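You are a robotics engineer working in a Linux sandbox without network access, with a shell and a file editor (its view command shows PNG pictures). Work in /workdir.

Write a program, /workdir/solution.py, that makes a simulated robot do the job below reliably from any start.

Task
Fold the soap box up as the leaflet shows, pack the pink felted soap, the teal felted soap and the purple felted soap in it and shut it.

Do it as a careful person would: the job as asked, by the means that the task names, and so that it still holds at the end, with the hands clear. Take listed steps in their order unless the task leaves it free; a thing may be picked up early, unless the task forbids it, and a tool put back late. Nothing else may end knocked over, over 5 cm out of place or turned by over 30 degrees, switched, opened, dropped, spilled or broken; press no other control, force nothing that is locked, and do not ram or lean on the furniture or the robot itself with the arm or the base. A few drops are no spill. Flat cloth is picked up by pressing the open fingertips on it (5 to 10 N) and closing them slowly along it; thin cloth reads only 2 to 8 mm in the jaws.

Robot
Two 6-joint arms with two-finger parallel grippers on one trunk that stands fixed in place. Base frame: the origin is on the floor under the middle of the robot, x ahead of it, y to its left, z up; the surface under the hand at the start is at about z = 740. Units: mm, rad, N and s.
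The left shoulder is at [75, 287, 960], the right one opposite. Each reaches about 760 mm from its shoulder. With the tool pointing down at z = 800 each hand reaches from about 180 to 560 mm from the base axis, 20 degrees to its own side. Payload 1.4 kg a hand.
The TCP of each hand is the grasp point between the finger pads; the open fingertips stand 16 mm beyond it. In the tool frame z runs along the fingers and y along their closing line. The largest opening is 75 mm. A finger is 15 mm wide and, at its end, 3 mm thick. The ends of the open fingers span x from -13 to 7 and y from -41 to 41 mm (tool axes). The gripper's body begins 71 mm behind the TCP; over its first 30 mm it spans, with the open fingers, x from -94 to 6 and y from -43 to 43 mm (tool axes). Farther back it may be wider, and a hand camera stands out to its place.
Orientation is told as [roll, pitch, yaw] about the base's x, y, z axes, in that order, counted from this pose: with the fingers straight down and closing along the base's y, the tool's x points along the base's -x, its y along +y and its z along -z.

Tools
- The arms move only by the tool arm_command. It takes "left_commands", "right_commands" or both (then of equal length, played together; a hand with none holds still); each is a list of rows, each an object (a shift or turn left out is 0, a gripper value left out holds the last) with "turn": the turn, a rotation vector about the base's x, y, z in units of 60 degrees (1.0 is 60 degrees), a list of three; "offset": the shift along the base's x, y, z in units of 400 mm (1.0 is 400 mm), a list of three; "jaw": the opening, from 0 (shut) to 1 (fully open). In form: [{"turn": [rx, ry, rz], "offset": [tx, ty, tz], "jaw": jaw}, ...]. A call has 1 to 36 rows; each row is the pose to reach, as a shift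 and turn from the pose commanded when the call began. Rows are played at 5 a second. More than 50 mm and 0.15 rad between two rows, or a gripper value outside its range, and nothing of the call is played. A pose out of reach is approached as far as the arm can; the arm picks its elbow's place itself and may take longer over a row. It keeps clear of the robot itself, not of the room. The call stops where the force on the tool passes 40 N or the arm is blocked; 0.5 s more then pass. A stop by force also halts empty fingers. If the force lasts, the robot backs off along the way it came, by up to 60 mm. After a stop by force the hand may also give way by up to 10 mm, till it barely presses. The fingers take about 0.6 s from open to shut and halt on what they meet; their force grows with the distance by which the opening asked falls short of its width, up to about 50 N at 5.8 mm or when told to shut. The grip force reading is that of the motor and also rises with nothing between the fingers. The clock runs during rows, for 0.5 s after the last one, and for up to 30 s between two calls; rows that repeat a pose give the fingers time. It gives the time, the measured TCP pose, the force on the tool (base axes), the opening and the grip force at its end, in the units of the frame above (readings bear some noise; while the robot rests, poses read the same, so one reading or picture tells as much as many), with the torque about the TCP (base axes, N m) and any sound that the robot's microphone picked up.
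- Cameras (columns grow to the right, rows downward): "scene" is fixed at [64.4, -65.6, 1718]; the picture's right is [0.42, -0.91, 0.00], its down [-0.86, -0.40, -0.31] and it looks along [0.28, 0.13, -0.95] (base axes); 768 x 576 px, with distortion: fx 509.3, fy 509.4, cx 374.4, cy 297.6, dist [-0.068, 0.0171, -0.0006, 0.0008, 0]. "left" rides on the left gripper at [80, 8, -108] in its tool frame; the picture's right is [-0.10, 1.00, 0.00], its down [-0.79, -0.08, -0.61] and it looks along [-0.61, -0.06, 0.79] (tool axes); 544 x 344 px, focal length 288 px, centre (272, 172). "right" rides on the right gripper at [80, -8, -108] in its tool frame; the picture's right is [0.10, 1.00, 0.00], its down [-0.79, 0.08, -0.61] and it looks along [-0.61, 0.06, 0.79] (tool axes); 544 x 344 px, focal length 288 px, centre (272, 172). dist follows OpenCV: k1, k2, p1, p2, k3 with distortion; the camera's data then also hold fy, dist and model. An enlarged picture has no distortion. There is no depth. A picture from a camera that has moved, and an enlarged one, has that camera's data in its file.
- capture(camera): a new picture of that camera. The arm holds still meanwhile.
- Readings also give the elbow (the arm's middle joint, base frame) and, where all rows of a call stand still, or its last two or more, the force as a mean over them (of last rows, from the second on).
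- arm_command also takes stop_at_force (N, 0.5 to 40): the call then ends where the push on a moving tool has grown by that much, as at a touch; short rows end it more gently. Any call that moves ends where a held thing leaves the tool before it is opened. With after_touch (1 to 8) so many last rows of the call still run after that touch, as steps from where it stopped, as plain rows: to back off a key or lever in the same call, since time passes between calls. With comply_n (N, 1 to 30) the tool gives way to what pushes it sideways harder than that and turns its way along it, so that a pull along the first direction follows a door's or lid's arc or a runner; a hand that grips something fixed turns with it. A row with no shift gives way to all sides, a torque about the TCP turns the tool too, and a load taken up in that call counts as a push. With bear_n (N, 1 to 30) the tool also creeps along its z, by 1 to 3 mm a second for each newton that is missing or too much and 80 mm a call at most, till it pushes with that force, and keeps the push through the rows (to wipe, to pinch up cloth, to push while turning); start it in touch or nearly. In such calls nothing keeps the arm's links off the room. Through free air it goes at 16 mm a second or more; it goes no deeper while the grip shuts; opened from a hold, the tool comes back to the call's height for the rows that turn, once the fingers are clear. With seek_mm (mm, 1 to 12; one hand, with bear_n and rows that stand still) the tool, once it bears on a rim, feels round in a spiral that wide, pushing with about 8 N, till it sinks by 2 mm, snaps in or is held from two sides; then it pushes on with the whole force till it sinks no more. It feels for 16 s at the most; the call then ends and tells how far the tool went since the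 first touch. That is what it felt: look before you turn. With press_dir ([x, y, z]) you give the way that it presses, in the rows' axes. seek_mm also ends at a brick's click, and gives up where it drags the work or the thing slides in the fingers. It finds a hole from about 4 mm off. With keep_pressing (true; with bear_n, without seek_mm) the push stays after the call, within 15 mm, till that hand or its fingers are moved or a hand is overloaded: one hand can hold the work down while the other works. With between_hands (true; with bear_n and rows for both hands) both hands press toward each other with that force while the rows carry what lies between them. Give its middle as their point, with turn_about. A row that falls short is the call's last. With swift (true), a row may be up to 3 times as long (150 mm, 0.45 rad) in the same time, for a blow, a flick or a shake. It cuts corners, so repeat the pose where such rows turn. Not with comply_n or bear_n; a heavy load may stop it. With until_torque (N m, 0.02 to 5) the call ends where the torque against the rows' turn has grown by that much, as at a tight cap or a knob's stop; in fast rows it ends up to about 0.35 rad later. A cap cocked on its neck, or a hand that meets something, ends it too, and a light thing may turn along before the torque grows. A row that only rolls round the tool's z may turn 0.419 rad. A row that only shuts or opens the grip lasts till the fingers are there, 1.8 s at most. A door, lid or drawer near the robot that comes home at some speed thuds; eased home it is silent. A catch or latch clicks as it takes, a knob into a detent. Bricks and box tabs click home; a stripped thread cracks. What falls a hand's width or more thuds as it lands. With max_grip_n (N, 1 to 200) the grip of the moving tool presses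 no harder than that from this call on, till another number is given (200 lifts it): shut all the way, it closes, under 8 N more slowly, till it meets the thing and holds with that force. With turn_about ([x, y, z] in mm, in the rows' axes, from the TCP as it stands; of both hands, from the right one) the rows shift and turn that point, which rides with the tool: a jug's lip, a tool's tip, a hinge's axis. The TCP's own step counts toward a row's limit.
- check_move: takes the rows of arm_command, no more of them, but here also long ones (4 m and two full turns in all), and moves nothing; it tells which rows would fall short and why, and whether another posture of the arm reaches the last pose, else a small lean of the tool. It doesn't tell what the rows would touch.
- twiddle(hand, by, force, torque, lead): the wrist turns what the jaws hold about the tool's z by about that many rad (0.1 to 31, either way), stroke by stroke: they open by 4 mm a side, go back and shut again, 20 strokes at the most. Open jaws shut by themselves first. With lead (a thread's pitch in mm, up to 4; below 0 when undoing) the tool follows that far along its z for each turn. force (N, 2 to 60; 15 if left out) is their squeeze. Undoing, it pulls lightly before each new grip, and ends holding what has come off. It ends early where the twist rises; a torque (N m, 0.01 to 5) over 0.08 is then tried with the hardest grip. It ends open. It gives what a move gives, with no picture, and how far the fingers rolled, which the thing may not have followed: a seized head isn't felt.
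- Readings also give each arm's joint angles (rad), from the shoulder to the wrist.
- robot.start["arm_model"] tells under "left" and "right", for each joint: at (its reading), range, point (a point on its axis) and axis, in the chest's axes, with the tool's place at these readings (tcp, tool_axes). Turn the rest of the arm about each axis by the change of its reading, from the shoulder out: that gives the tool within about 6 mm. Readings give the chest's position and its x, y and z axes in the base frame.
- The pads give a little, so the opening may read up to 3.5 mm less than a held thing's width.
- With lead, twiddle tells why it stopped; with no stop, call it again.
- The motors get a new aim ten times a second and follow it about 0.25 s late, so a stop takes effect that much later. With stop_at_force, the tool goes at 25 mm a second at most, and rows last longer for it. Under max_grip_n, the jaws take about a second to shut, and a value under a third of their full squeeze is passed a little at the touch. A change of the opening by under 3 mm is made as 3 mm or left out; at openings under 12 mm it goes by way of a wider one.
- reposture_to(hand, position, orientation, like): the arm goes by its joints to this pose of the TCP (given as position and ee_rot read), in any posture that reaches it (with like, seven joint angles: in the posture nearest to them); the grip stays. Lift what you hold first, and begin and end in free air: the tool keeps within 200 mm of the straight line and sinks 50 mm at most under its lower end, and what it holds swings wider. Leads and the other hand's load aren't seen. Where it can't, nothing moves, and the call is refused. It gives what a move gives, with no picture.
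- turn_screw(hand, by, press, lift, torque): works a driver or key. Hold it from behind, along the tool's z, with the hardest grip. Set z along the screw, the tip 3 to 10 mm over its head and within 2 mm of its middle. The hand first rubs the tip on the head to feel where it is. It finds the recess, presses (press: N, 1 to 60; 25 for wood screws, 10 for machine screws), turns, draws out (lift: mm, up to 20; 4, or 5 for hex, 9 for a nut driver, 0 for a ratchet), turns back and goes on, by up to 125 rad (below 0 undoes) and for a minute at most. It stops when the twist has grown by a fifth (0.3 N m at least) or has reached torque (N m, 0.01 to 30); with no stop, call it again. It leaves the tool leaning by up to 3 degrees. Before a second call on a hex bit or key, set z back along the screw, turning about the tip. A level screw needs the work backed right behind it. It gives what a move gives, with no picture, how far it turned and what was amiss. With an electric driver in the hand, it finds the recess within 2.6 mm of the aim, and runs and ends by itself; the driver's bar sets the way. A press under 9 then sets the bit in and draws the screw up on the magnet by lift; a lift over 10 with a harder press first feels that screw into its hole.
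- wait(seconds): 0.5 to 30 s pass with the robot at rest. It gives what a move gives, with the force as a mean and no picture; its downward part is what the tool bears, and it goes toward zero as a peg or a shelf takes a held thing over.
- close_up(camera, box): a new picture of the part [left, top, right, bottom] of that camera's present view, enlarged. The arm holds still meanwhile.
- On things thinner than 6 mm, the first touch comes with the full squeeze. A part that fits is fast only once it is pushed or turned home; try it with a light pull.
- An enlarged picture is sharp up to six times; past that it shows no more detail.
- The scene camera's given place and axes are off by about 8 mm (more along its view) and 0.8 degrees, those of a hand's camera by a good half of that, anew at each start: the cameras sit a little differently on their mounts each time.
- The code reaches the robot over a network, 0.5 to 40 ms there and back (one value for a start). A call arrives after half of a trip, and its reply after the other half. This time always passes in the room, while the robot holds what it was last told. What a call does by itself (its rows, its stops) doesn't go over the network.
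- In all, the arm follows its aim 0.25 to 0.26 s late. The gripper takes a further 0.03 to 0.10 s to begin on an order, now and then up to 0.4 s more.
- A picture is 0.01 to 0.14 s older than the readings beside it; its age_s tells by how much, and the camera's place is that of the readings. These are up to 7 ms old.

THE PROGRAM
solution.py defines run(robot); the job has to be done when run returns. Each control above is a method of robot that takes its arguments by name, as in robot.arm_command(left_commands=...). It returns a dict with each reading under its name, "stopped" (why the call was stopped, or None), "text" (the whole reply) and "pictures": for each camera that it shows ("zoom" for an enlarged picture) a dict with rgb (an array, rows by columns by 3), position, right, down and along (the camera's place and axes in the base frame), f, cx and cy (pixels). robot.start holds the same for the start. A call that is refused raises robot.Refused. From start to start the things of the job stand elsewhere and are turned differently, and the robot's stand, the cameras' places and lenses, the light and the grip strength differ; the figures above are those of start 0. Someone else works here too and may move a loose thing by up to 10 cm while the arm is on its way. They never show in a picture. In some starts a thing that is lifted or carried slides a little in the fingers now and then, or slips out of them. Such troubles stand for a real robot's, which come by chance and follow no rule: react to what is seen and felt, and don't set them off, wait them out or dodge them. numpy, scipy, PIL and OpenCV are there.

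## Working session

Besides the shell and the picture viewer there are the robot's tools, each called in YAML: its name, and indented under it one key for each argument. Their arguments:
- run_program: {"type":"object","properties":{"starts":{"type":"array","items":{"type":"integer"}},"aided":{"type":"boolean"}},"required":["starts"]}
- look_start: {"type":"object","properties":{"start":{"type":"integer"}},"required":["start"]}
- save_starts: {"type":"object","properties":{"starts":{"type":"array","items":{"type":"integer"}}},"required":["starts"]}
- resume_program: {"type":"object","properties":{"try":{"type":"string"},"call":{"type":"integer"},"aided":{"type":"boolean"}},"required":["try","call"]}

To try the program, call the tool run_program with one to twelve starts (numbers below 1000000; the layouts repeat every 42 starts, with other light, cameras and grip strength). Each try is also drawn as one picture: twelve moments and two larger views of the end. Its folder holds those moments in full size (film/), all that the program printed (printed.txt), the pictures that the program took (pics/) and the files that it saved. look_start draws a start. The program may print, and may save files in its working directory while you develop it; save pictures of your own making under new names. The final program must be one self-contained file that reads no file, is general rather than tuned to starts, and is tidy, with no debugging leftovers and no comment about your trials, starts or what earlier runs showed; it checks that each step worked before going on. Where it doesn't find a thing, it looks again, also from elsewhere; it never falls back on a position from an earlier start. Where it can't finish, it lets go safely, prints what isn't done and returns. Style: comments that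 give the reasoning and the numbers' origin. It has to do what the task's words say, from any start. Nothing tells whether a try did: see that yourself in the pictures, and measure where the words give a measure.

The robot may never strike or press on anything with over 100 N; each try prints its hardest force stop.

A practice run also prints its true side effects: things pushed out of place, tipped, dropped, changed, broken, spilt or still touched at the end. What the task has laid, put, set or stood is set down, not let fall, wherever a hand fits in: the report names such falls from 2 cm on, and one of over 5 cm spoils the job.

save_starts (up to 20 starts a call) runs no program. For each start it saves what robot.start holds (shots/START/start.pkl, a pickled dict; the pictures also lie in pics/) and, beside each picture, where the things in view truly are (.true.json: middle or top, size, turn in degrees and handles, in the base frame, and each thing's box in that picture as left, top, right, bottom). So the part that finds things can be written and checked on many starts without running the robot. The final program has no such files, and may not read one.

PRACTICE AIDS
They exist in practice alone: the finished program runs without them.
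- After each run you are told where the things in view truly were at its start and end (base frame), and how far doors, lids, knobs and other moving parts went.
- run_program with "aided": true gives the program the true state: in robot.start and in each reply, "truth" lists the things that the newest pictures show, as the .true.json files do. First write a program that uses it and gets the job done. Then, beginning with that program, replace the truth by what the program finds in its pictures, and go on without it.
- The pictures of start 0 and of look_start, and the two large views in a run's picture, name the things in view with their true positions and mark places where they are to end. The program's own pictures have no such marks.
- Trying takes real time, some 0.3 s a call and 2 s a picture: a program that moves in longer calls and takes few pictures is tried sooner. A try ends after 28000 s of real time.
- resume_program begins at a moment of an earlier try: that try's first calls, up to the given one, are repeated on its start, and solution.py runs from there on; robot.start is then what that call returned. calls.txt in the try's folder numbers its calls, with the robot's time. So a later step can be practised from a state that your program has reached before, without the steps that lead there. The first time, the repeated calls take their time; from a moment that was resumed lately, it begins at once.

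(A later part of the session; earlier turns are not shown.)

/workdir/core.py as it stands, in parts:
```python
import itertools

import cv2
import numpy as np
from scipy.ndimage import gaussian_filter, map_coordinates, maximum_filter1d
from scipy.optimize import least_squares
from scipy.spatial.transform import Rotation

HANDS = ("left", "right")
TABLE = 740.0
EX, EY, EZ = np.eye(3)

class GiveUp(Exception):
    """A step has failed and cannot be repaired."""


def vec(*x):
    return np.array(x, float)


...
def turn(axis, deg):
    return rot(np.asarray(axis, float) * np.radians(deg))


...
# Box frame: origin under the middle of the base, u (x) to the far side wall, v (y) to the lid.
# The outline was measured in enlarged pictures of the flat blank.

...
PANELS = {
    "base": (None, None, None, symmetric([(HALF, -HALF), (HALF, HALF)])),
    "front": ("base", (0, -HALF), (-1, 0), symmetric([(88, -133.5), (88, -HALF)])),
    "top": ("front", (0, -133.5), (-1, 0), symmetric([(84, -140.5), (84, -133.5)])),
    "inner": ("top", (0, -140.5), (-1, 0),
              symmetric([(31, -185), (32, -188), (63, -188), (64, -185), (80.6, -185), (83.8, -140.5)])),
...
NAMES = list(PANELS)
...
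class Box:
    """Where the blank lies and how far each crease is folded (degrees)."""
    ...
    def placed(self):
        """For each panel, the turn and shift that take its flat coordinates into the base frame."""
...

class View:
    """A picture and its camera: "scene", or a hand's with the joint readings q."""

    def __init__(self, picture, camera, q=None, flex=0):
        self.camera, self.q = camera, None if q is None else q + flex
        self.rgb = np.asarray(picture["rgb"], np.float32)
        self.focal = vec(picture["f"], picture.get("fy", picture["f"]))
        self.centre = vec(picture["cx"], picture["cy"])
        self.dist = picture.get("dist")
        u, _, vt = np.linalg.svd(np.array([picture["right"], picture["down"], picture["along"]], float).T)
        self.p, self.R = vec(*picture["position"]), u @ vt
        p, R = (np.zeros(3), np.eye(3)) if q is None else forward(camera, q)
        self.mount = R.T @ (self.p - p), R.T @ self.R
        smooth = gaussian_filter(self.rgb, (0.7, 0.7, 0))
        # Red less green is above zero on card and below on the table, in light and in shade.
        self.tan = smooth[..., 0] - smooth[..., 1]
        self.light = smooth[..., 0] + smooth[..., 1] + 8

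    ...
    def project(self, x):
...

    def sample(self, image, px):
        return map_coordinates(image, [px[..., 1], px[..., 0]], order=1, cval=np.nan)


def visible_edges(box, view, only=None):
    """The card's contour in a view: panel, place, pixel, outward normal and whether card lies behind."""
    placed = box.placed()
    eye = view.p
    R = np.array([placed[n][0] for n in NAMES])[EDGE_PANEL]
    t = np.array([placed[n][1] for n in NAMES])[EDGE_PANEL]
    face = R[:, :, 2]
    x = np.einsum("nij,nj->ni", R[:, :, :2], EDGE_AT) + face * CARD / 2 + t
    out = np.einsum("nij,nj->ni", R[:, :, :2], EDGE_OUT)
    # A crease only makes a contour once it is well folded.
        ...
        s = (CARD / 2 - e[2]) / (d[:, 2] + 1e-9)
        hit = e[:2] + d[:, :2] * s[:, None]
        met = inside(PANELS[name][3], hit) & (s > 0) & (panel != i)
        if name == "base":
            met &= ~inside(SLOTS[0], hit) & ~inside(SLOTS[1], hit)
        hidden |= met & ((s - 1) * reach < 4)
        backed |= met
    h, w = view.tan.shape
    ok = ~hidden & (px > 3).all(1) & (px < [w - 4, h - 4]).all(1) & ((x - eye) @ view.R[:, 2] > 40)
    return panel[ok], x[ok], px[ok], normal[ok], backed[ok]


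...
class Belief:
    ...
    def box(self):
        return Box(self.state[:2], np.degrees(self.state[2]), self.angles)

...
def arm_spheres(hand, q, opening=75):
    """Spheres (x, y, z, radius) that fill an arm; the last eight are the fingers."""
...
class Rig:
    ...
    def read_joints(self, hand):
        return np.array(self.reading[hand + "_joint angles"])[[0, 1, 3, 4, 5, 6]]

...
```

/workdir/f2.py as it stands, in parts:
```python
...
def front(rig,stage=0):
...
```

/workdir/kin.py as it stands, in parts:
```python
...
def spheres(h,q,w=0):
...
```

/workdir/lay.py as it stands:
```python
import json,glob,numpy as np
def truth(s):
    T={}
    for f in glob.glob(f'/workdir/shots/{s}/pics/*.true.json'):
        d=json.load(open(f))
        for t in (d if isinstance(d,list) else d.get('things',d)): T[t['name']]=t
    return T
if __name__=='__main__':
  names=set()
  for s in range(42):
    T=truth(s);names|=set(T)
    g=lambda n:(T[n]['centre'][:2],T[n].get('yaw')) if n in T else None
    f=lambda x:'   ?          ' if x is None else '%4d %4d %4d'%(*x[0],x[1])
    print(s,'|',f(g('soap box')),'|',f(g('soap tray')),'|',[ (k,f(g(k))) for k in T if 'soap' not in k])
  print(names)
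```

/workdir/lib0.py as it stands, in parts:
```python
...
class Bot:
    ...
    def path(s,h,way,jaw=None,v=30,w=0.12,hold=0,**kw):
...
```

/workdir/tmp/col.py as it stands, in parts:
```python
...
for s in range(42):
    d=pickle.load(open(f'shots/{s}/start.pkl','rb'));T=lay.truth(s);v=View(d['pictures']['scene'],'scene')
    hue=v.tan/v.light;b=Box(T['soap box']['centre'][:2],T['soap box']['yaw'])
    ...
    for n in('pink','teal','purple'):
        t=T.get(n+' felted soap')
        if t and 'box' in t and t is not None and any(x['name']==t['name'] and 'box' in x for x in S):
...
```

```bash
cd /workdir && cp -r src src_old && cp core.py core_old.py && cp dev.py dev_old.py && git init -q . 2>/dev/null; python3 - <<'E'
import re
p='src/a_geom.py';s=open(p).read()
s=s.replace('''import itertools

import cv2
import numpy as np
from scipy.ndimage import gaussian_filter, map_coordinates, maximum_filter1d
from scipy.optimize import least_squares
from scipy.spatial.transform import Rotation
''','''"""Folds the soap box as its leaflet shows, packs the three soaps and shuts it.

The card's outline is fitted to every picture. That tells where the box lies and how far each crease
is folded, and it calibrates the arms and cameras. A crease keeps about 0.63 of the angle at which it
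was held for some seconds, less 5 degrees, so every panel is bent well past its place.
"""
import functools
import itertools
import re
from collections import namedtuple

import cv2
import numpy as np
from scipy.ndimage import gaussian_filter, map_coordinates, maximum_filter1d
from scipy.spatial.distance import cdist
from scipy.spatial.transform import Rotation
from dev import *  #D
''')
s=s.replace('''class GiveUp(Exception):
    """A step has failed and cannot be repaired."""
''','''class GiveUp(Exception):
    """A step has failed and cannot be repaired."""


class Mishap(Exception):
    """Something went otherwise than planned: back off, look again and repeat the step."""
''')
open(p,'w').write(s)
p='src/b_see.py';s=open(p).read()
s=s.replace('''class View:
    """A picture and its camera: "scene", or a hand's with the joint readings q."""

    def __init__(self, picture, camera, q=None, flex=0):
        self.camera, self.q = camera, None if q is None else q + flex
        self.rgb = np.asarray(picture["rgb"], np.float32)
''','''def white_balance(picture):
    """Gains that give the bench the green that it has in neutral light."""
    rgb = np.asarray(picture["rgb"], np.float32)
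    green = rgb[..., 1] - rgb[..., 0] > 0.05 * (rgb[..., 0] + rgb[..., 1] + 8)
    return vec(92, 113, 100) / np.median(rgb[green], 0) if green.mean() > 0.05 else np.ones(3)


class View:
    """A picture and its camera: "scene", or a hand's with the joint readings q."""

    def __init__(self, picture, camera, gains, q=None, flex=0):
        self.camera, self.q = camera, None if q is None else q + flex
        self.rgb = gaussian_filter((picture["rgb"] * gains).astype(np.float32), (0.7, 0.7, 0))
        self.covered = np.zeros(self.rgb.shape[:2], np.uint8)
''')
s=s.replace('''        smooth = gaussian_filter(self.rgb, (0.7, 0.7, 0))
''','').replace("smooth[...","self.rgb[...")
s=s.replace('''    def sample(self, image, px):
        return map_coordinates(image, [px[..., 1], px[..., 0]], order=1, cval=np.nan)
''','''    def sample(self, image, px):
        return map_coordinates(image, [px[..., 1], px[..., 0]], float, order=1, cval=np.nan)

    def cover(self, spheres):
        """Marks what the arms hide."""
        depths = (spheres[:, :3] - self.p) @ self.R[:, 2]
        for px, radius, depth in zip(self.project(spheres[:, :3]), spheres[:, 3], depths):
            if depth > radius + 35 and abs(px).max() < 3000:
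                cv2.circle(self.covered, (int(px[0]), int(px[1])), int(self.focal[0] * radius / depth), 1, -1)

    def shows(self, px):
        return self.sample(self.covered, px) < 0.5
''')
s=s.replace('''((x - eye) @ view.R[:, 2] > 40)
''','''((x - eye) @ view.R[:, 2] > 40) & view.shows(px)
''')
open(p,'w').write(s)
E
git mv src/c_move.py src/d_move.py 2>/dev/null || mv src/c_move.py src/d_move.py; mv src/d_fold.py src/e_plan.py
cat > src/c_find.py <<'E'


# ---------------------------------------------------------------- finding things

# Colours as the logarithms of red and of blue over green, after the white balance.
CHROMA = {"bench": (-0.2, -0.12), "card": (0.17, -0.33), "paper": (0.02, -0.04),
          "pink": (0.31, 0.07), "teal": (-0.47, -0.04), "purple": (0.22, 0.33)}
SOAPS = ("pink", "teal", "purple")
SOAP_SIZE = vec(74, 48, 23)
Spot = namedtuple("Spot", "quality xy yaw")


class Map:
    """A view redrawn on the level plane at height z, in cells of `step` mm; rows run along x."""

    def __init__(self, view, centre, half, step, z=TABLE):
        self.eye, self.z, self.step, self.corner = view.p, z, step, vec(*centre) - half
        axes = [np.arange(c, c + 2 * h + 1, step) for c, h in zip(self.corner, half)]
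        px = view.project(np.stack(np.meshgrid(*axes, [z], indexing="ij"), -1)[:, :, 0])
        self.seen = view.shows(px)
        rgb = np.log(np.nan_to_num([view.sample(view.rgb[..., k], px) for k in range(3)]) + 2)
        self.distance = {name: np.hypot(rgb[0] - rgb[1] - r, rgb[2] - rgb[1] - b) for name, (r, b) in CHROMA.items()}

    def likeness(self, colour):
        """From 1 where this colour is the nearest to -1 where another is; 0 where nothing is seen."""
        others = np.min([d for name, d in self.distance.items() if name != colour], 0)
        return np.clip((np.minimum(others, 0.25) - self.distance[colour]) / 0.06, -1, 1) * self.seen

    def shadow(self, x):
        """Where the camera sees these points on the plane."""
        return (self.eye + (x - self.eye) * (self.z - self.eye[2]) / (x[:, 2:] - self.eye[2]))[:, :2]

    def drawn(self, polygons, corner, shape):
        image = np.zeros(shape, np.float32)
        for polygon in polygons:
            cv2.fillPoly(image, [np.rint((polygon - corner)[:, ::-1] / self.step * 8).astype(np.int32)], 1, shift=3)
        return image

    def search(self, colour, yaws, outlines, rim, front=None):
        """The best place for a shape of this colour, with a rim (mm) of any other colour round it.

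        `outlines` gives the shape's polygons about its origin for a yaw; `front`, if given, the rim's.
        """
        likeness, best = self.likeness(colour).astype(np.float32), Spot(-1, None, None)
        ring = cv2.getStructuringElement(cv2.MORPH_ELLIPSE, (2 * int(rim / self.step) + 1,) * 2)
        for yaw in yaws:
            polygons = outlines(yaw)
            n = int((abs(np.vstack(polygons)).max() + rim) / self.step) + 2
            frame = -n * self.step, (2 * n + 1,) * 2
            shape = self.drawn(polygons, *frame)
            border = (cv2.dilate(shape, ring) if front is None else self.drawn(front(yaw), *frame)) * (1 - shape)
            pattern = (shape / shape.sum() - border / border.sum()) / 2
            fit = cv2.filter2D(likeness, -1, pattern, borderType=cv2.BORDER_CONSTANT)
            if fit.max() > best.quality:
                best = Spot(fit.max(), self.corner + self.step * vec(*np.unravel_index(fit.argmax(), fit.shape)), yaw)
        return best


def bench_map(view):
    return Map(view, (480, 100), (380, 640), 4)


def rectangle(low, high, yaw):
    corners = vec(low, (high[0], low[1]), high, (low[0], high[1]))
    return corners @ turn(EZ, yaw)[:2, :2].T


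def find_box(view, box):
    """Searches the bench for the card, folded as `box` is."""
    bench = bench_map(view)

    def outlines(yaw):
        return [bench.shadow(np.c_[PANELS[name][3], np.zeros(len(PANELS[name][3]))] @ R.T + t) - box.xy
                for name, (R, t) in Box(box.xy, yaw, box.angles).placed().items()]

    return bench.search("card", range(-180, 180, 3), outlines, 14)


def find_leaflet(view):
    """Finds the middle of the leaflet's foot: a line 420 mm long with paper behind it and none before."""
    return Map(view, (680, 230), (240, 440), 4).search(
        "paper", range(-16, 17, 2), lambda yaw: [rectangle((0, -210), (24, 210), yaw)], 30,
        lambda yaw: [rectangle((-20, -234), (12, 234), yaw)])


def leaflet_spheres(spot):
    """The leaflet is 297 mm high and its top leans back by 65 mm."""
    x = vec(*itertools.product(np.linspace(0, 1, 15), np.linspace(-215, 215, 21)))
    x = np.c_[65 * x[:, 0], x[:, 1], 297 * x[:, 0]] @ turn(EZ, spot.yaw).T + [*spot.xy, TABLE]
    return np.c_[x, np.full(len(x), 8)]


def find_soap(view, colour, z, near=None):
    """Searches for a soap whose middle is at height z: on all the bench, or within 120 mm of `near`."""
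    ring = np.array([(x * a, y * b) for x, y in ((37, 12), (34, 20), (26, 24)) for a in (-1, 1) for b in (-1, 1)])
    # It is rounded like a pebble: widest at half height.
    pebble = np.vstack([np.c_[ring * k, np.full(len(ring), h)] for k, h in ((1, -3), (1, 3), (0.85, 10))])

    def search(area, at, yaws):
        def outlines(yaw):
            points = area.shadow(pebble @ turn(EZ, yaw).T + [*at, z]) - at
            return [cv2.convexHull(points.astype(np.float32))[:, 0]]

        return area.search(colour, yaws, outlines, 8)

    area = Map(view, (480, -80), (380, 560), 4, z) if near is None else Map(view, near, (160, 160), 4, z)
    rough = search(area, area.corner + vec(*area.seen.shape) * 2, range(0, 180, 15))
    return search(Map(view, rough.xy, (60, 60), 1, z), rough.xy, rough.yaw + np.arange(-20, 21, 2.5))
E
cat > build.py <<'E'
import glob,sys,re
src=''.join(open(f).read() for f in sorted(glob.glob('/workdir/src/[a-z]_*.py')))
open('/workdir/core.py','w').write(src)
clean=''.join(l for l in src.splitlines(True) if not l.rstrip().endswith('#D'))
open('/workdir/final.py','w').write(clean)
if 'dev' in sys.argv: open('/workdir/solution.py','w').write("import sys;sys.path.insert(0,'/workdir')\n"+src)
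if 'final' in sys.argv: open('/workdir/solution.py','w').write(clean)
E
cat > dev.py <<'E'
import pickle,time,sys,traceback
import numpy as np,cv2
np.set_printoptions(precision=1,suppress=True,linewidth=200)
from card import NAMES as _N
TN={'soap box '+v:k.replace('F',' front ear').replace('B',' back ear').replace('W',' wing') for k,v in _N.items()}
class D: out=None;last={};n=0;t0=time.process_time()
def log(*a):
    if D.out is None: D.out=open('log.txt','w')
    print(*[round(float(x),1) if isinstance(x,(float,np.floating)) else x for x in a],file=D.out,flush=True)
class Spy:
    """logs odd texts, counts calls, keeps truth"""
    def __init__(s,r,n=0): s._r=r;s.n=n;s.start=r.start;s.T={};s.Refused=r.Refused;s.note(r.start)
    def note(s,d):
        s.new={t['name']:t for t in d.get('truth',[])};s.T.update(s.new)
    def __getattr__(s,k):
        def f(**kw):
            d=getattr(s._r,k)(**kw);s.n+=1
            if k in('capture','close_up'): s.note(d)
            else:
                x=[l[:200].replace('; the commanded pose is now the measured one','') for l in d['text'].split('\n') if not l.startswith(('left_','right_','chest','t:','stops so far','left joints allow','right joints allow'))]
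                if x and k=='arm_command': log('  TEXT',s.n,x)
            return d
        return f
short=lambda k:''.join(w[0] for w in k.split()).upper() if ' ' in k else k
def true_angles(rig): return {TN[k]:t['now'] for k,t in rig.robot.T.items() if k in TN}
def truth(rig,tag='',cam=None):
    if cam and rig.robot.T: rig.robot.capture(camera=cam)
    b=rig.robot.T.get('soap box');a=true_angles(rig);ch={k:v for k,v in a.items() if abs(v-D.last.get(k,0))>1.5};D.last.update(ch)
    log(rig.robot.n,tag,'(%d %d %d%s)'%(*b['centre'][:2],b['yaw'],' tilt %d'%b['tilt'] if b.get('tilt') else '') if b else '',' '.join(f'{short(k)}={v:.0f}' for k,v in ch.items()))
def pack_view(v):
    d={k:x for k,x in v.__dict__.items() if k not in('tan','light')};d['rgb']=cv2.imencode('.png',np.clip(v.rgb,0,255).astype(np.uint8))[1];d['covered']=cv2.imencode('.png',v.covered)[1];return d
def unpack(d,View):
    v=View.__new__(View);v.__dict__.update(d);s=v.rgb=cv2.imdecode(d['rgb'],1).astype(np.float32);v.covered=cv2.imdecode(d['covered'],0)
    v.tan=s[...,0]-s[...,1];v.light=s[...,0]+s[...,1]+8;return v
def seen(rig,views,new,ratio):
    b=new.box;T=true_angles(rig)
    pickle.dump(([pack_view(v) for v in views],rig.belief.__dict__,dict(rig.unsure),T,rig.robot.T.get('soap box')),open(f'v{rig.robot.n:04d}.pkl','wb'))
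    odd=' '.join('!%s=%.0f'%(short(k),b.angles[k]) for k in T if abs(T[k]-b.angles[k])>6 and k not in rig.unsure)
    truth(rig,'  seen %.0f %.0f %.0f %s %s %.2f |'%(*b.xy,b.yaw,' '.join('%s=%.0f'%(short(k),b.angles[k]) for k in rig.unsure),odd,ratio))
class Box_: pass
def keep(rig,name):
    d={k:v for k,v in rig.__dict__.items() if k!='robot'};d['reading']={k:v for k,v in rig.reading.items() if k!='pictures'}
    class P(pickle.Pickler):
        def persistent_id(s,o): return o.__name__ if isinstance(o,type) and o.__module__==type(rig).__module__ else None
    P(open(name+'.pkl','wb')).dump((d,rig.robot.n));log('KEEP',name,'call',rig.robot.n,'cpu %d'%(time.process_time()-D.t0))
def restore(robot,path,G):
    class U(pickle.Unpickler):
        def persistent_load(s,k): return G[k]
    d,n=U(open('/workdir/runs/'+path+'.pkl','rb')).load();rig=G['Rig'].__new__(G['Rig']);rig.__dict__.update(d);rig.robot=Spy(robot,n);return rig
def offline(path,G):
    D.out=sys.stdout;return restore(type('R',(),{'start':{},'Refused':0}),path,G)
def overlay(G,box,view,name,s=2):
    im=cv2.resize(np.clip(view.rgb,0,255).astype(np.uint8),None,fx=s,fy=s,interpolation=cv2.INTER_CUBIC)
    _,_,px,_,backed=G['visible_edges'](box,view)
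    for p,b in zip(px,backed): cv2.circle(im,tuple(int(round(x)) for x in (p+.5)*s-.5),1,(0,80,255) if b else (255,0,0),-1)
    cv2.imwrite(name,im[...,::-1])
E
python3 build.py; cat > tmp/fnd.py <<'E'
import sys,pickle,time;sys.path.insert(0,'/workdir')
from core import *
import lay
out=[]
for s in range(42):
    d=pickle.load(open(f'shots/{s}/start.pkl','rb'));T=lay.truth(s);p=d['pictures']['scene'];v=View(p,'scene',white_balance(p))
    for h in HANDS: v.cover(arm_spheres(h,np.array(d[h+'_joint angles'])[[0,1,3,4,5,6]]))
    t=time.time();b=find_box(v,Box((400,150),0));t=time.time()-t;l=find_leaflet(v);tb=T['soap box']
    o='%2d box %.2f %s %d | leaf %.2f %s %d |'%(s,b.quality,(b.xy-tb['centre'][:2]).astype(int),b.yaw-tb['yaw'],l.quality,l.xy.astype(int),l.yaw)
    for n in SOAPS:
        f=find_soap(v,n,755.5);ts=T[n+' felted soap'];o+=' %.2f %s %d'%(f.quality,(f.xy-ts['centre'][:2]).astype(int),(f.yaw-ts['yaw']+90)%180-90)
    print(o.replace('[ ','[').replace('  ',' '))
print(t)
E
python3 tmp/fnd.py
```

```text
 0 box 0.57 [-29 -8] 3 | leaf 0.56 [796 342] 2 | 0.81 [-21 -1] 1 0.61 [-24  0] -4 0.52 [-21  2] 1
 1 box 0.84 [9 0] 0 | leaf 0.72 [756 254] 0 | 0.75 [9 3] -2 0.49 [11 9] -17 0.32 [-246 -77] -77
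 2 box 0.56 [-17 -6] 2 | leaf 0.56 [788 346] 6 | 0.82 [-11 -1] -2 0.41 [-8 1] 0 0.31 [9 91] -4
 3 box 0.78 [8 -3] 0 | leaf 0.75 [612 146] 0 | 0.66 [3 -3] 2 0.52 [2 -4] 7 0.50 [5 -2] 0
 4 box 0.54 [-2 -1] 0 | leaf 0.53 [784 166] 0 | 0.79 [-6 1] 0 0.48 [-7 -3] 0 0.48 [-6 -3] 0
 5 box 0.54 [-8 -11] -1 | leaf 0.54 [840 246] 2 | 0.78 [-9 -12] -2 0.55 [-10 -11] -12 0.67 [-11 -13] 0
 6 box 0.46 [-7 5] 1 | leaf 0.57 [852 386] 4 | 0.56 [-5 7] 0 0.37 [-11 20] 48 0.68 [-7 8] 0
 7 box 0.49 [-7 -61] 52 | leaf 0.72 [752 146] -4 | 0.83 [-2 -9] -1 0.59 [-5 -9] 1 0.70 [-2 -10] 4
 8 box 0.51 [-8 -12] 1 | leaf 0.71 [636 98] 2 | 0.51 [-6 -7] 2 0.29 [-395 348] 77 0.29 [-310 353] 77
 9 box 0.83 [17 -10] 2 | leaf 0.77 [596 242] -4 | 0.65 [20 -11] -1 0.33 [21 -14] 9 0.62 [24 -18] 1
10 box 0.79 [8 14] 0 | leaf 0.54 [600 274] -6 | 0.35 [-104 -238] 7 0.35 [-188 -251] 7 0.35 [-272 -263] 7
11 box 0.74 [ 3 -10] 1 | leaf 0.70 [732 186] 8 | 0.78 [ 7 -10] 1 0.57 [ 3 -12] 1 0.71 [ 4 -11] 1
12 box 0.52 [14 13] 0 | leaf 0.65 [664 118] -2 | 0.31 [-140  2] -2 0.32 [-139 -81] 12 0.70 [12 10] -5
13 box 0.72 [20 5] -1 | leaf 0.52 [876 398] 0 | 0.81 [18 4] 0 0.62 [17 4] -3 0.72 [18 5] 2
14 box 0.90 [13 -2] 0 | leaf 0.76 [668 -2] 2 | 0.23 [183 -35] -58 0.26 [10 -17] -71 0.50 [17 -6] 4
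15 box 0.84 [-1 -17] 0 | leaf 0.72 [608 322] -2 | 0.70 [ 0 -23] 0 0.27 [-42 48] -5 0.40 [ 1 -44] -2
16 box 0.76 [-14 31] 2 | leaf 0.70 [688 234] 2 | 0.84 [-14 33] 1 0.52 [-17 34] -14 0.65 [-17 35] -4
17 box 0.61 [7 27] 2 | leaf 0.66 [708 174] -2 | 0.74 [5 15] -2 0.57 [2 14] -4 0.70 [2 15] 3
18 box 0.64 [4 1] 0 | leaf 0.56 [760 414] 0 | 0.82 [0 3] -1 0.65 [-2 4] 4 0.70 [-2 0] -6
19 box 0.70 [3 -4] -2 | leaf 0.69 [700 122] 2 | 0.33 [-168 -281] -46 0.33 [-140 -201] -46 0.33 [-112 -121] -46
20 box 0.53 [-3 -3] 0 | leaf 0.54 [844 178] 0 | 0.81 [-3 -2] 0 0.59 [-6 1] 2 0.52 [-5 -4] -5
21 box 0.44 [-3 -25] 10 | leaf 0.52 [832 378] 0 | 0.69 [8 7] 0 0.44 [6 8] -3 0.61 [6 5] -3
22 box 0.81 [4 12] 0 | leaf 0.72 [720 114] 0 | 0.33 [-219 -340] -56 0.33 [-191 -259] -56 0.33 [-164 -179] -56
23 box 0.45 [11 -2] 0 | leaf 0.53 [760 66] 6 | 0.82 [10 0] -1 0.63 [7 -1] 1 0.32 [-42 493] 18
24 box 0.43 [7 -4] 0 | leaf 0.54 [792 302] 8 | 0.75 [7 -5] -1 0.32 [88 311] 28 0.32 [118 390] 28
25 box 0.55 [-28  0] -1 | leaf 0.73 [612 302] 6 | 0.76 [-27 -9] 0 0.57 [-28 -8] 2 0.70 [-26 -9] -3
26 box 0.41 [-2 17] 1 | leaf 0.55 [628 366] 10 | 0.82 [-4 13] 0 0.59 [-5 14] 2 0.69 [-4 13] 2
27 box 0.43 [-3 24] -1 | leaf 0.71 [740 138] 6 | 0.80 [-3 20] 1 0.53 [-1 16] -6 0.33 [-207 434] -84
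28 box 0.44 [-25 -22] 33 | leaf 0.69 [700 110] 0 | 0.78 [-3 -1] 1 0.61 [-4 1] 6 0.44 [-5 0] 1
29 box 0.61 [14 13] 0 | leaf 0.62 [668 138] 4 | 0.77 [15 9] 0 0.63 [15 9] -4 0.73 [19 9] 0
30 box 0.52 [ 2 -19] 1 | leaf 0.55 [780 294] 2 | 0.81 [ 1 -18] 0 0.31 [-65 341] -83 0.31 [-149 352] -83
31 box 0.54 [-11 10] 1 | leaf 0.57 [748 378] 2 | 0.80 [-11  5] -2 0.61 [-13  6] 3 0.70 [-11  5] -7
32 box 0.57 [6 -3] -1 | leaf 0.57 [760 350] -6 | 0.32 [-223 376] -81 0.38 [-15 -43] -51 0.69 [5 -2] -3
33 box 0.69 [ 7 -10] 1 | leaf 0.76 [656 22] -4 | 0.54 [8 9] -3 0.32 [ 9 -19] 9 0.63 [11 -23] 4
34 box 0.79 [-12 -1] 0 | leaf 0.70 [572 202] 0 | 0.38 [-11 -9] 0 0.52 [-9 -10] 2 0.67 [-5 -8] 5
35 box 0.35 [-5 -19] -2 | leaf 0.54 [848 202] 0 | 0.30 [-182 350] -65 0.44 [-4 -15] 2 0.72 [-4 -12] -5
36 box 0.49 [5 3] -2 | leaf 0.69 [704 134] -2 | 0.51 [-4 -3] -2 0.52 [-8 -2] 3 0.32 [-229 -133] -74
37 box 0.93 [2 8] 0 | leaf 0.83 [600 206] -2 | 0.42 [-1 5] -9 0.30 [-1 10] 13 0.66 [-2 12] 5
38 box 0.52 [-3 -8] -1 | leaf 0.59 [752 294] 10 | 0.82 [-7 -1] 2 0.38 [-9 -4] -10 0.35 [-130 370] -65
39 box 0.74 [24 -8] -1 | leaf 0.72 [684 222] 2 | 0.35 [-93 -400] 21 0.35 [-177 -388] 21 0.35 [-261 -375] 21
40 box 0.48 [30 -65] 82 | leaf 0.72 [704 138] 0 | 0.79 [6 -4] -2 0.60 [3 -4] 0 0.68 [4 -6] 0
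41 box 0.74 [-7 -14] 1 | leaf 0.83 [640 190] -4 | 0.64 [-7 -39] 0 0.36 [-9 -29] 2 0.68 [-7 -30] 2
0.4848337173461914
```

```bash
cd /workdir && python3 - <<'E'
p='src/c_find.py';s=open(p).read()
s=s.replace('''        """From 1 where this colour is the nearest to -1 where another is; 0 where nothing is seen."""''','''        """1 where this colour is the nearest; 0 where another is or nothing is seen."""''')
s=s.replace("np.clip((np.minimum(others, 0.25) - self.distance[colour]) / 0.06, -1, 1) * self.seen","np.clip(0.5 + (np.minimum(others, 0.25) - self.distance[colour]) / 0.1, 0, 1) * self.seen")
s=s.replace("pattern = (shape / shape.sum() - border / border.sum()) / 2","pattern = shape / shape.sum() - border / border.sum()")
open(p,'w').write(s)
E
python3 build.py; cat > tmp/fnd2.py <<'E'
import sys,pickle,time;sys.path.insert(0,'/workdir')
from core import *
import lay
np.set_printoptions(precision=2)
C={};tiles=[];Q={n:[] for n in SOAPS};L=[]
def chroma(v,x):
    px=v.project(x);r=np.log(np.array([v.sample(v.rgb[...,k],px) for k in range(3)])+2);return np.nanmedian(np.c_[r[0]-r[1],r[2]-r[1],r[1]][v.shows(px)],0)
for s in range(42):
    d=pickle.load(open(f'shots/{s}/start.pkl','rb'));T=lay.truth(s);p=d['pictures']['scene'];v=View(p,'scene',white_balance(p))
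    for h in HANDS: v.cover(arm_spheres(h,np.array(d[h+'_joint angles'])[[0,1,3,4,5,6]]))
    l=find_leaflet(v);L.append((s,round(float(l.quality),2),*l.xy.astype(int).tolist(),l.yaw))
    if l.quality>.4: C.setdefault('paper',[]).append(chroma(v,np.c_[np.full(40,10.),np.linspace(-190,190,40),np.zeros(40)]@turn(EZ,l.yaw).T+[*l.xy,740]))
    for n in SOAPS:
        f=find_soap(v,n,755.5);ts=T[n+' felted soap'];e=np.linalg.norm(f.xy-ts['centre'][:2]);Q[n].append((f.quality,e<45,(f.yaw-ts['yaw']+90)%180-90))
        if e<45 and f.quality>.4:
            C.setdefault(n,[]).append(chroma(v,np.array([(x,y,10) for x in(-25,-18,18,25) for y in(-12,0,12)])@turn(EZ,f.yaw).T+[*f.xy,755.5]))
for k,c in C.items(): print(k,len(c),*np.nanpercentile(c,[0,10,50,90,100],axis=0))
for n in SOAPS:
    q=np.array(Q[n]);print(n,'true',np.sort(q[q[:,1]>0,0])[::3],'false',q[q[:,1]==0,0].max(),'yaw',np.abs(q[(q[:,1]>0)&(q[:,0]>.4),2]).max())
print(str(L).replace(', ',' '))
E
python3 tmp/fnd2.py 2>/dev/null
```

```text
paper 42 [ 0.01 -0.11  4.78] [ 0.04 -0.11  4.85] [ 0.06 -0.1   5.  ] [ 0.08 -0.09  5.18] [ 0.09 -0.09  5.31]
pink 33 [ 0.17 -0.2   5.  ] [0.25 0.07 5.01] [0.31 0.08 5.13] [0.34 0.09 5.2 ] [0.35 0.11 5.31]
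teal 26 [-0.49 -0.04  4.93] [-0.45 -0.03  5.04] [-0.42 -0.02  5.1 ] [-0.39 -0.01  5.18] [-0.37  0.    5.25]
purple 29 [0.15 0.24 4.62] [0.18 0.26 4.69] [0.2  0.32 4.8 ] [0.23 0.34 4.91] [0.24 0.37 5.04]
pink true [0.07 0.4  0.57 0.65 0.74 0.76 0.78 0.79 0.81 0.81 0.82 0.83] false 0.14018790423870087 yaw 80.0
teal true [0.04 0.19 0.29 0.32 0.4  0.49 0.52 0.53 0.57 0.59 0.61 0.61 0.64] false 0.07398907095193863 yaw 28.0
purple true [0.03 0.28 0.31 0.52 0.57 0.64 0.67 0.68 0.69 0.7  0.7  0.72] false 0.04335847496986389 yaw 12.5
[(0 0.59 696 306 2) (1 0.72 756 254 0) (2 0.56 788 346 6) (3 0.75 612 146 0) (4 0.55 668 154 -16) (5 0.56 700 222 0) (6 0.57 852 386 4) (7 0.72 752 146 -4) (8 0.71 636 98 2) (9 0.77 596 242 -4) (10 0.59 656 290 -4) (11 0.7 732 186 8) (12 0.65 664 118 -2) (13 0.59 784 462 0) (14 0.81 668 -2 2) (15 0.77 608 318 -2) (16 0.7 688 234 2) (17 0.66 708 174 -2) (18 0.6 756 414 0) (19 0.69 700 122 2) (20 0.54 836 2 -2) (21 0.52 832 194 -2) (22 0.72 720 114 0) (23 0.55 768 2 2) (24 0.61 792 302 8) (25 0.73 612 302 6) (26 0.57 760 454 10) (27 0.71 740 138 6) (28 0.69 700 110 0) (29 0.72 668 138 4) (30 0.55 780 294 2) (31 0.57 748 378 2) (32 0.58 676 334 -10) (33 0.76 656 22 -4) (34 0.7 572 202 0) (35 0.57 672 182 -2) (36 0.69 704 134 -2) (37 0.83 600 206 -2) (38 0.59 752 294 10) (39 0.72 684 222 2) (40 0.72 704 138 0) (41 0.83 640 190 -4)]
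```

```bash
cd /workdir && python3 - <<'E'
p='src/c_find.py';s=open(p).read()
s=s.replace('"paper": (0.02, -0.04)','"paper": (0.06, -0.1)').replace('"teal": (-0.47, -0.04)','"teal": (-0.43, -0.02)').replace('"pink": (0.31, 0.07)','"pink": (0.31, 0.08)').replace('"purple": (0.22, 0.33)','"purple": (0.2, 0.32)')
a=s.index("    def search(self");b=s.index("def bench_map")
s=s[:a]+'''    def search(self, colour, yaws, outlines, rim, on_bench=False):
        """The best place for a shape of this colour with a rim (mm) of another colour, or of bench, round it.

        `outlines` gives the shape's polygons about its origin for a yaw.
        """
        own = self.likeness(colour).astype(np.float32)
        wrong = 1 - self.likeness("bench").astype(np.float32) if on_bench else own
        ring = cv2.getStructuringElement(cv2.MORPH_ELLIPSE, (2 * int(rim / self.step) + 1,) * 2)
        best = Spot(-2, None, None)
        for yaw in yaws:
            polygons = outlines(yaw)
            n = int((abs(np.vstack(polygons)).max() + rim) / self.step) + 2
            shape = self.drawn(polygons, -n * self.step, (2 * n + 1,) * 2)
            border = cv2.dilate(shape, ring) - shape
            fit = cv2.filter2D(own, -1, shape / shape.sum()) - cv2.filter2D(wrong, -1, border / border.sum())
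            if fit.max() > best.quality:
                best = Spot(fit.max(), self.corner + self.step * vec(*np.unravel_index(fit.argmax(), fit.shape)), yaw)
        return best


'''+s[b:]
s=s.replace('''    """Finds the middle of the leaflet's foot: a line 420 mm long with paper behind it and none before."""
    return Map(view, (680, 230), (240, 440), 4).search(
        "paper", range(-16, 17, 2), lambda yaw: [rectangle((0, -210), (24, 210), yaw)], 30,
        lambda yaw: [rectangle((-20, -234), (12, 234), yaw)])
''','''    """Finds the middle of the leaflet's foot: a strip of paper 420 mm long with bench before it."""
    return Map(view, (680, 230), (240, 520), 4).search(
        "paper", range(-16, 17, 2), lambda yaw: [rectangle((0, -210), (16, 210), yaw)], 24, on_bench=True)
''')
open(p,'w').write(s)
E
python3 build.py; python3 tmp/fnd2.py 2>/dev/null | tail -4
```

```text
pink true [0.06 0.38 0.56 0.68 0.74 0.77 0.78 0.8  0.8  0.8  0.81 0.82] false 0.15493416786193848 yaw 9.5
teal true [0.06 0.2  0.33 0.41 0.44 0.53 0.56 0.57 0.6  0.62 0.63 0.64 0.67] false 0.08924392610788345 yaw 33.0
purple true [0.27 0.29 0.46 0.56 0.64 0.66 0.68 0.69 0.7  0.7  0.72 0.74] false 0.314546138048172 yaw 12.5
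[(0 0.47 872 230 2) (1 0.39 756 254 0) (2 0.44 868 230 4) (3 0.49 884 -34 0) (4 0.44 848 34 -2) (5 0.34 892 278 0) (6 0.08 700 -122 12) (7 0.36 756 150 -4) (8 0.37 640 98 2) (9 0.38 596 242 -4) (10 0.46 844 238 -6) (11 0.36 732 186 8) (12 0.34 668 122 -2) (13 0.21 772 -290 0) (14 0.38 672 -26 2) (15 0.38 608 322 -2) (16 0.33 688 234 2) (17 0.33 712 182 -2) (18 0.46 816 310 0) (19 0.34 700 122 2) (20 0.38 464 694 0) (21 0.12 896 246 0) (22 0.39 720 114 0) (23 0.43 824 -6 4) (24 0.46 860 334 6) (25 0.39 612 306 6) (26 0.38 832 346 8) (27 0.39 744 142 4) (28 0.32 704 130 -2) (29 0.25 672 138 2) (30 0.42 840 330 0) (31 0.23 796 294 2) (32 0.44 812 390 -6) (33 0.4 660 62 -4) (34 0.47 832 146 0) (35 0.2 688 638 0) (36 0.37 708 142 -2) (37 0.44 600 210 -2) (38 0.31 808 206 10) (39 0.37 688 214 2) (40 0.35 708 138 0) (41 0.43 640 182 -4)]
```

```bash
cd /workdir && python3 - <<'E'
p='src/c_find.py';s=open(p).read()
s=s.replace('''    def search(self, colour, yaws, outlines, rim, on_bench=False):
        """The best place for a shape of this colour with a rim (mm) of another colour, or of bench, round it.
''','''    def search(self, colour, yaws, outlines, rim, bench_before=False):
        """The best place for a shape of this colour with a rim (mm) of other colours round it, or of bench before it.
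''')
s=s.replace("if on_bench else own","if bench_before else own").replace("on_bench=True","bench_before=True")
s=s.replace('''        best = Spot(-2''','''        ring[:len(ring) // 2] *= not bench_before
        best = Spot(-2''')
open(p,'w').write(s)
E
python3 build.py; python3 tmp/fnd2.py 2>/dev/null | tail -1
```

```text
[(0 0.31 760 722 0) (1 0.85 756 254 0) (2 0.23 920 6 -10) (3 0.86 612 146 0) (4 0.32 900 130 0) (5 0.34 652 -62 0) (6 0.36 844 -282 0) (7 0.75 756 154 -4) (8 0.78 640 98 2) (9 0.77 596 242 -4) (10 0.56 608 346 -6) (11 0.71 732 186 8) (12 0.76 668 126 -2) (13 0.45 652 162 0) (14 0.74 672 -38 2) (15 0.76 608 322 -2) (16 0.71 688 234 2) (17 0.74 712 182 -2) (18 0.09 772 418 4) (19 0.76 700 122 2) (20 0.71 464 694 0) (21 0.23 816 -290 0) (22 0.84 720 114 0) (23 0.21 576 -238 0) (24 0.29 920 -38 -6) (25 0.77 612 306 6) (26 0.31 912 362 0) (27 0.77 744 142 4) (28 0.72 704 130 -2) (29 0.59 668 150 2) (30 0.55 464 658 0) (31 0.18 564 574 0) (32 0.2 876 202 0) (33 0.78 656 18 -4) (34 0.83 572 202 0) (35 0.28 460 666 0) (36 0.78 708 142 -2) (37 0.84 600 210 -2) (38 0.28 728 -258 0) (39 0.78 688 214 2) (40 0.78 704 138 0) (41 0.82 640 182 -4)]
```

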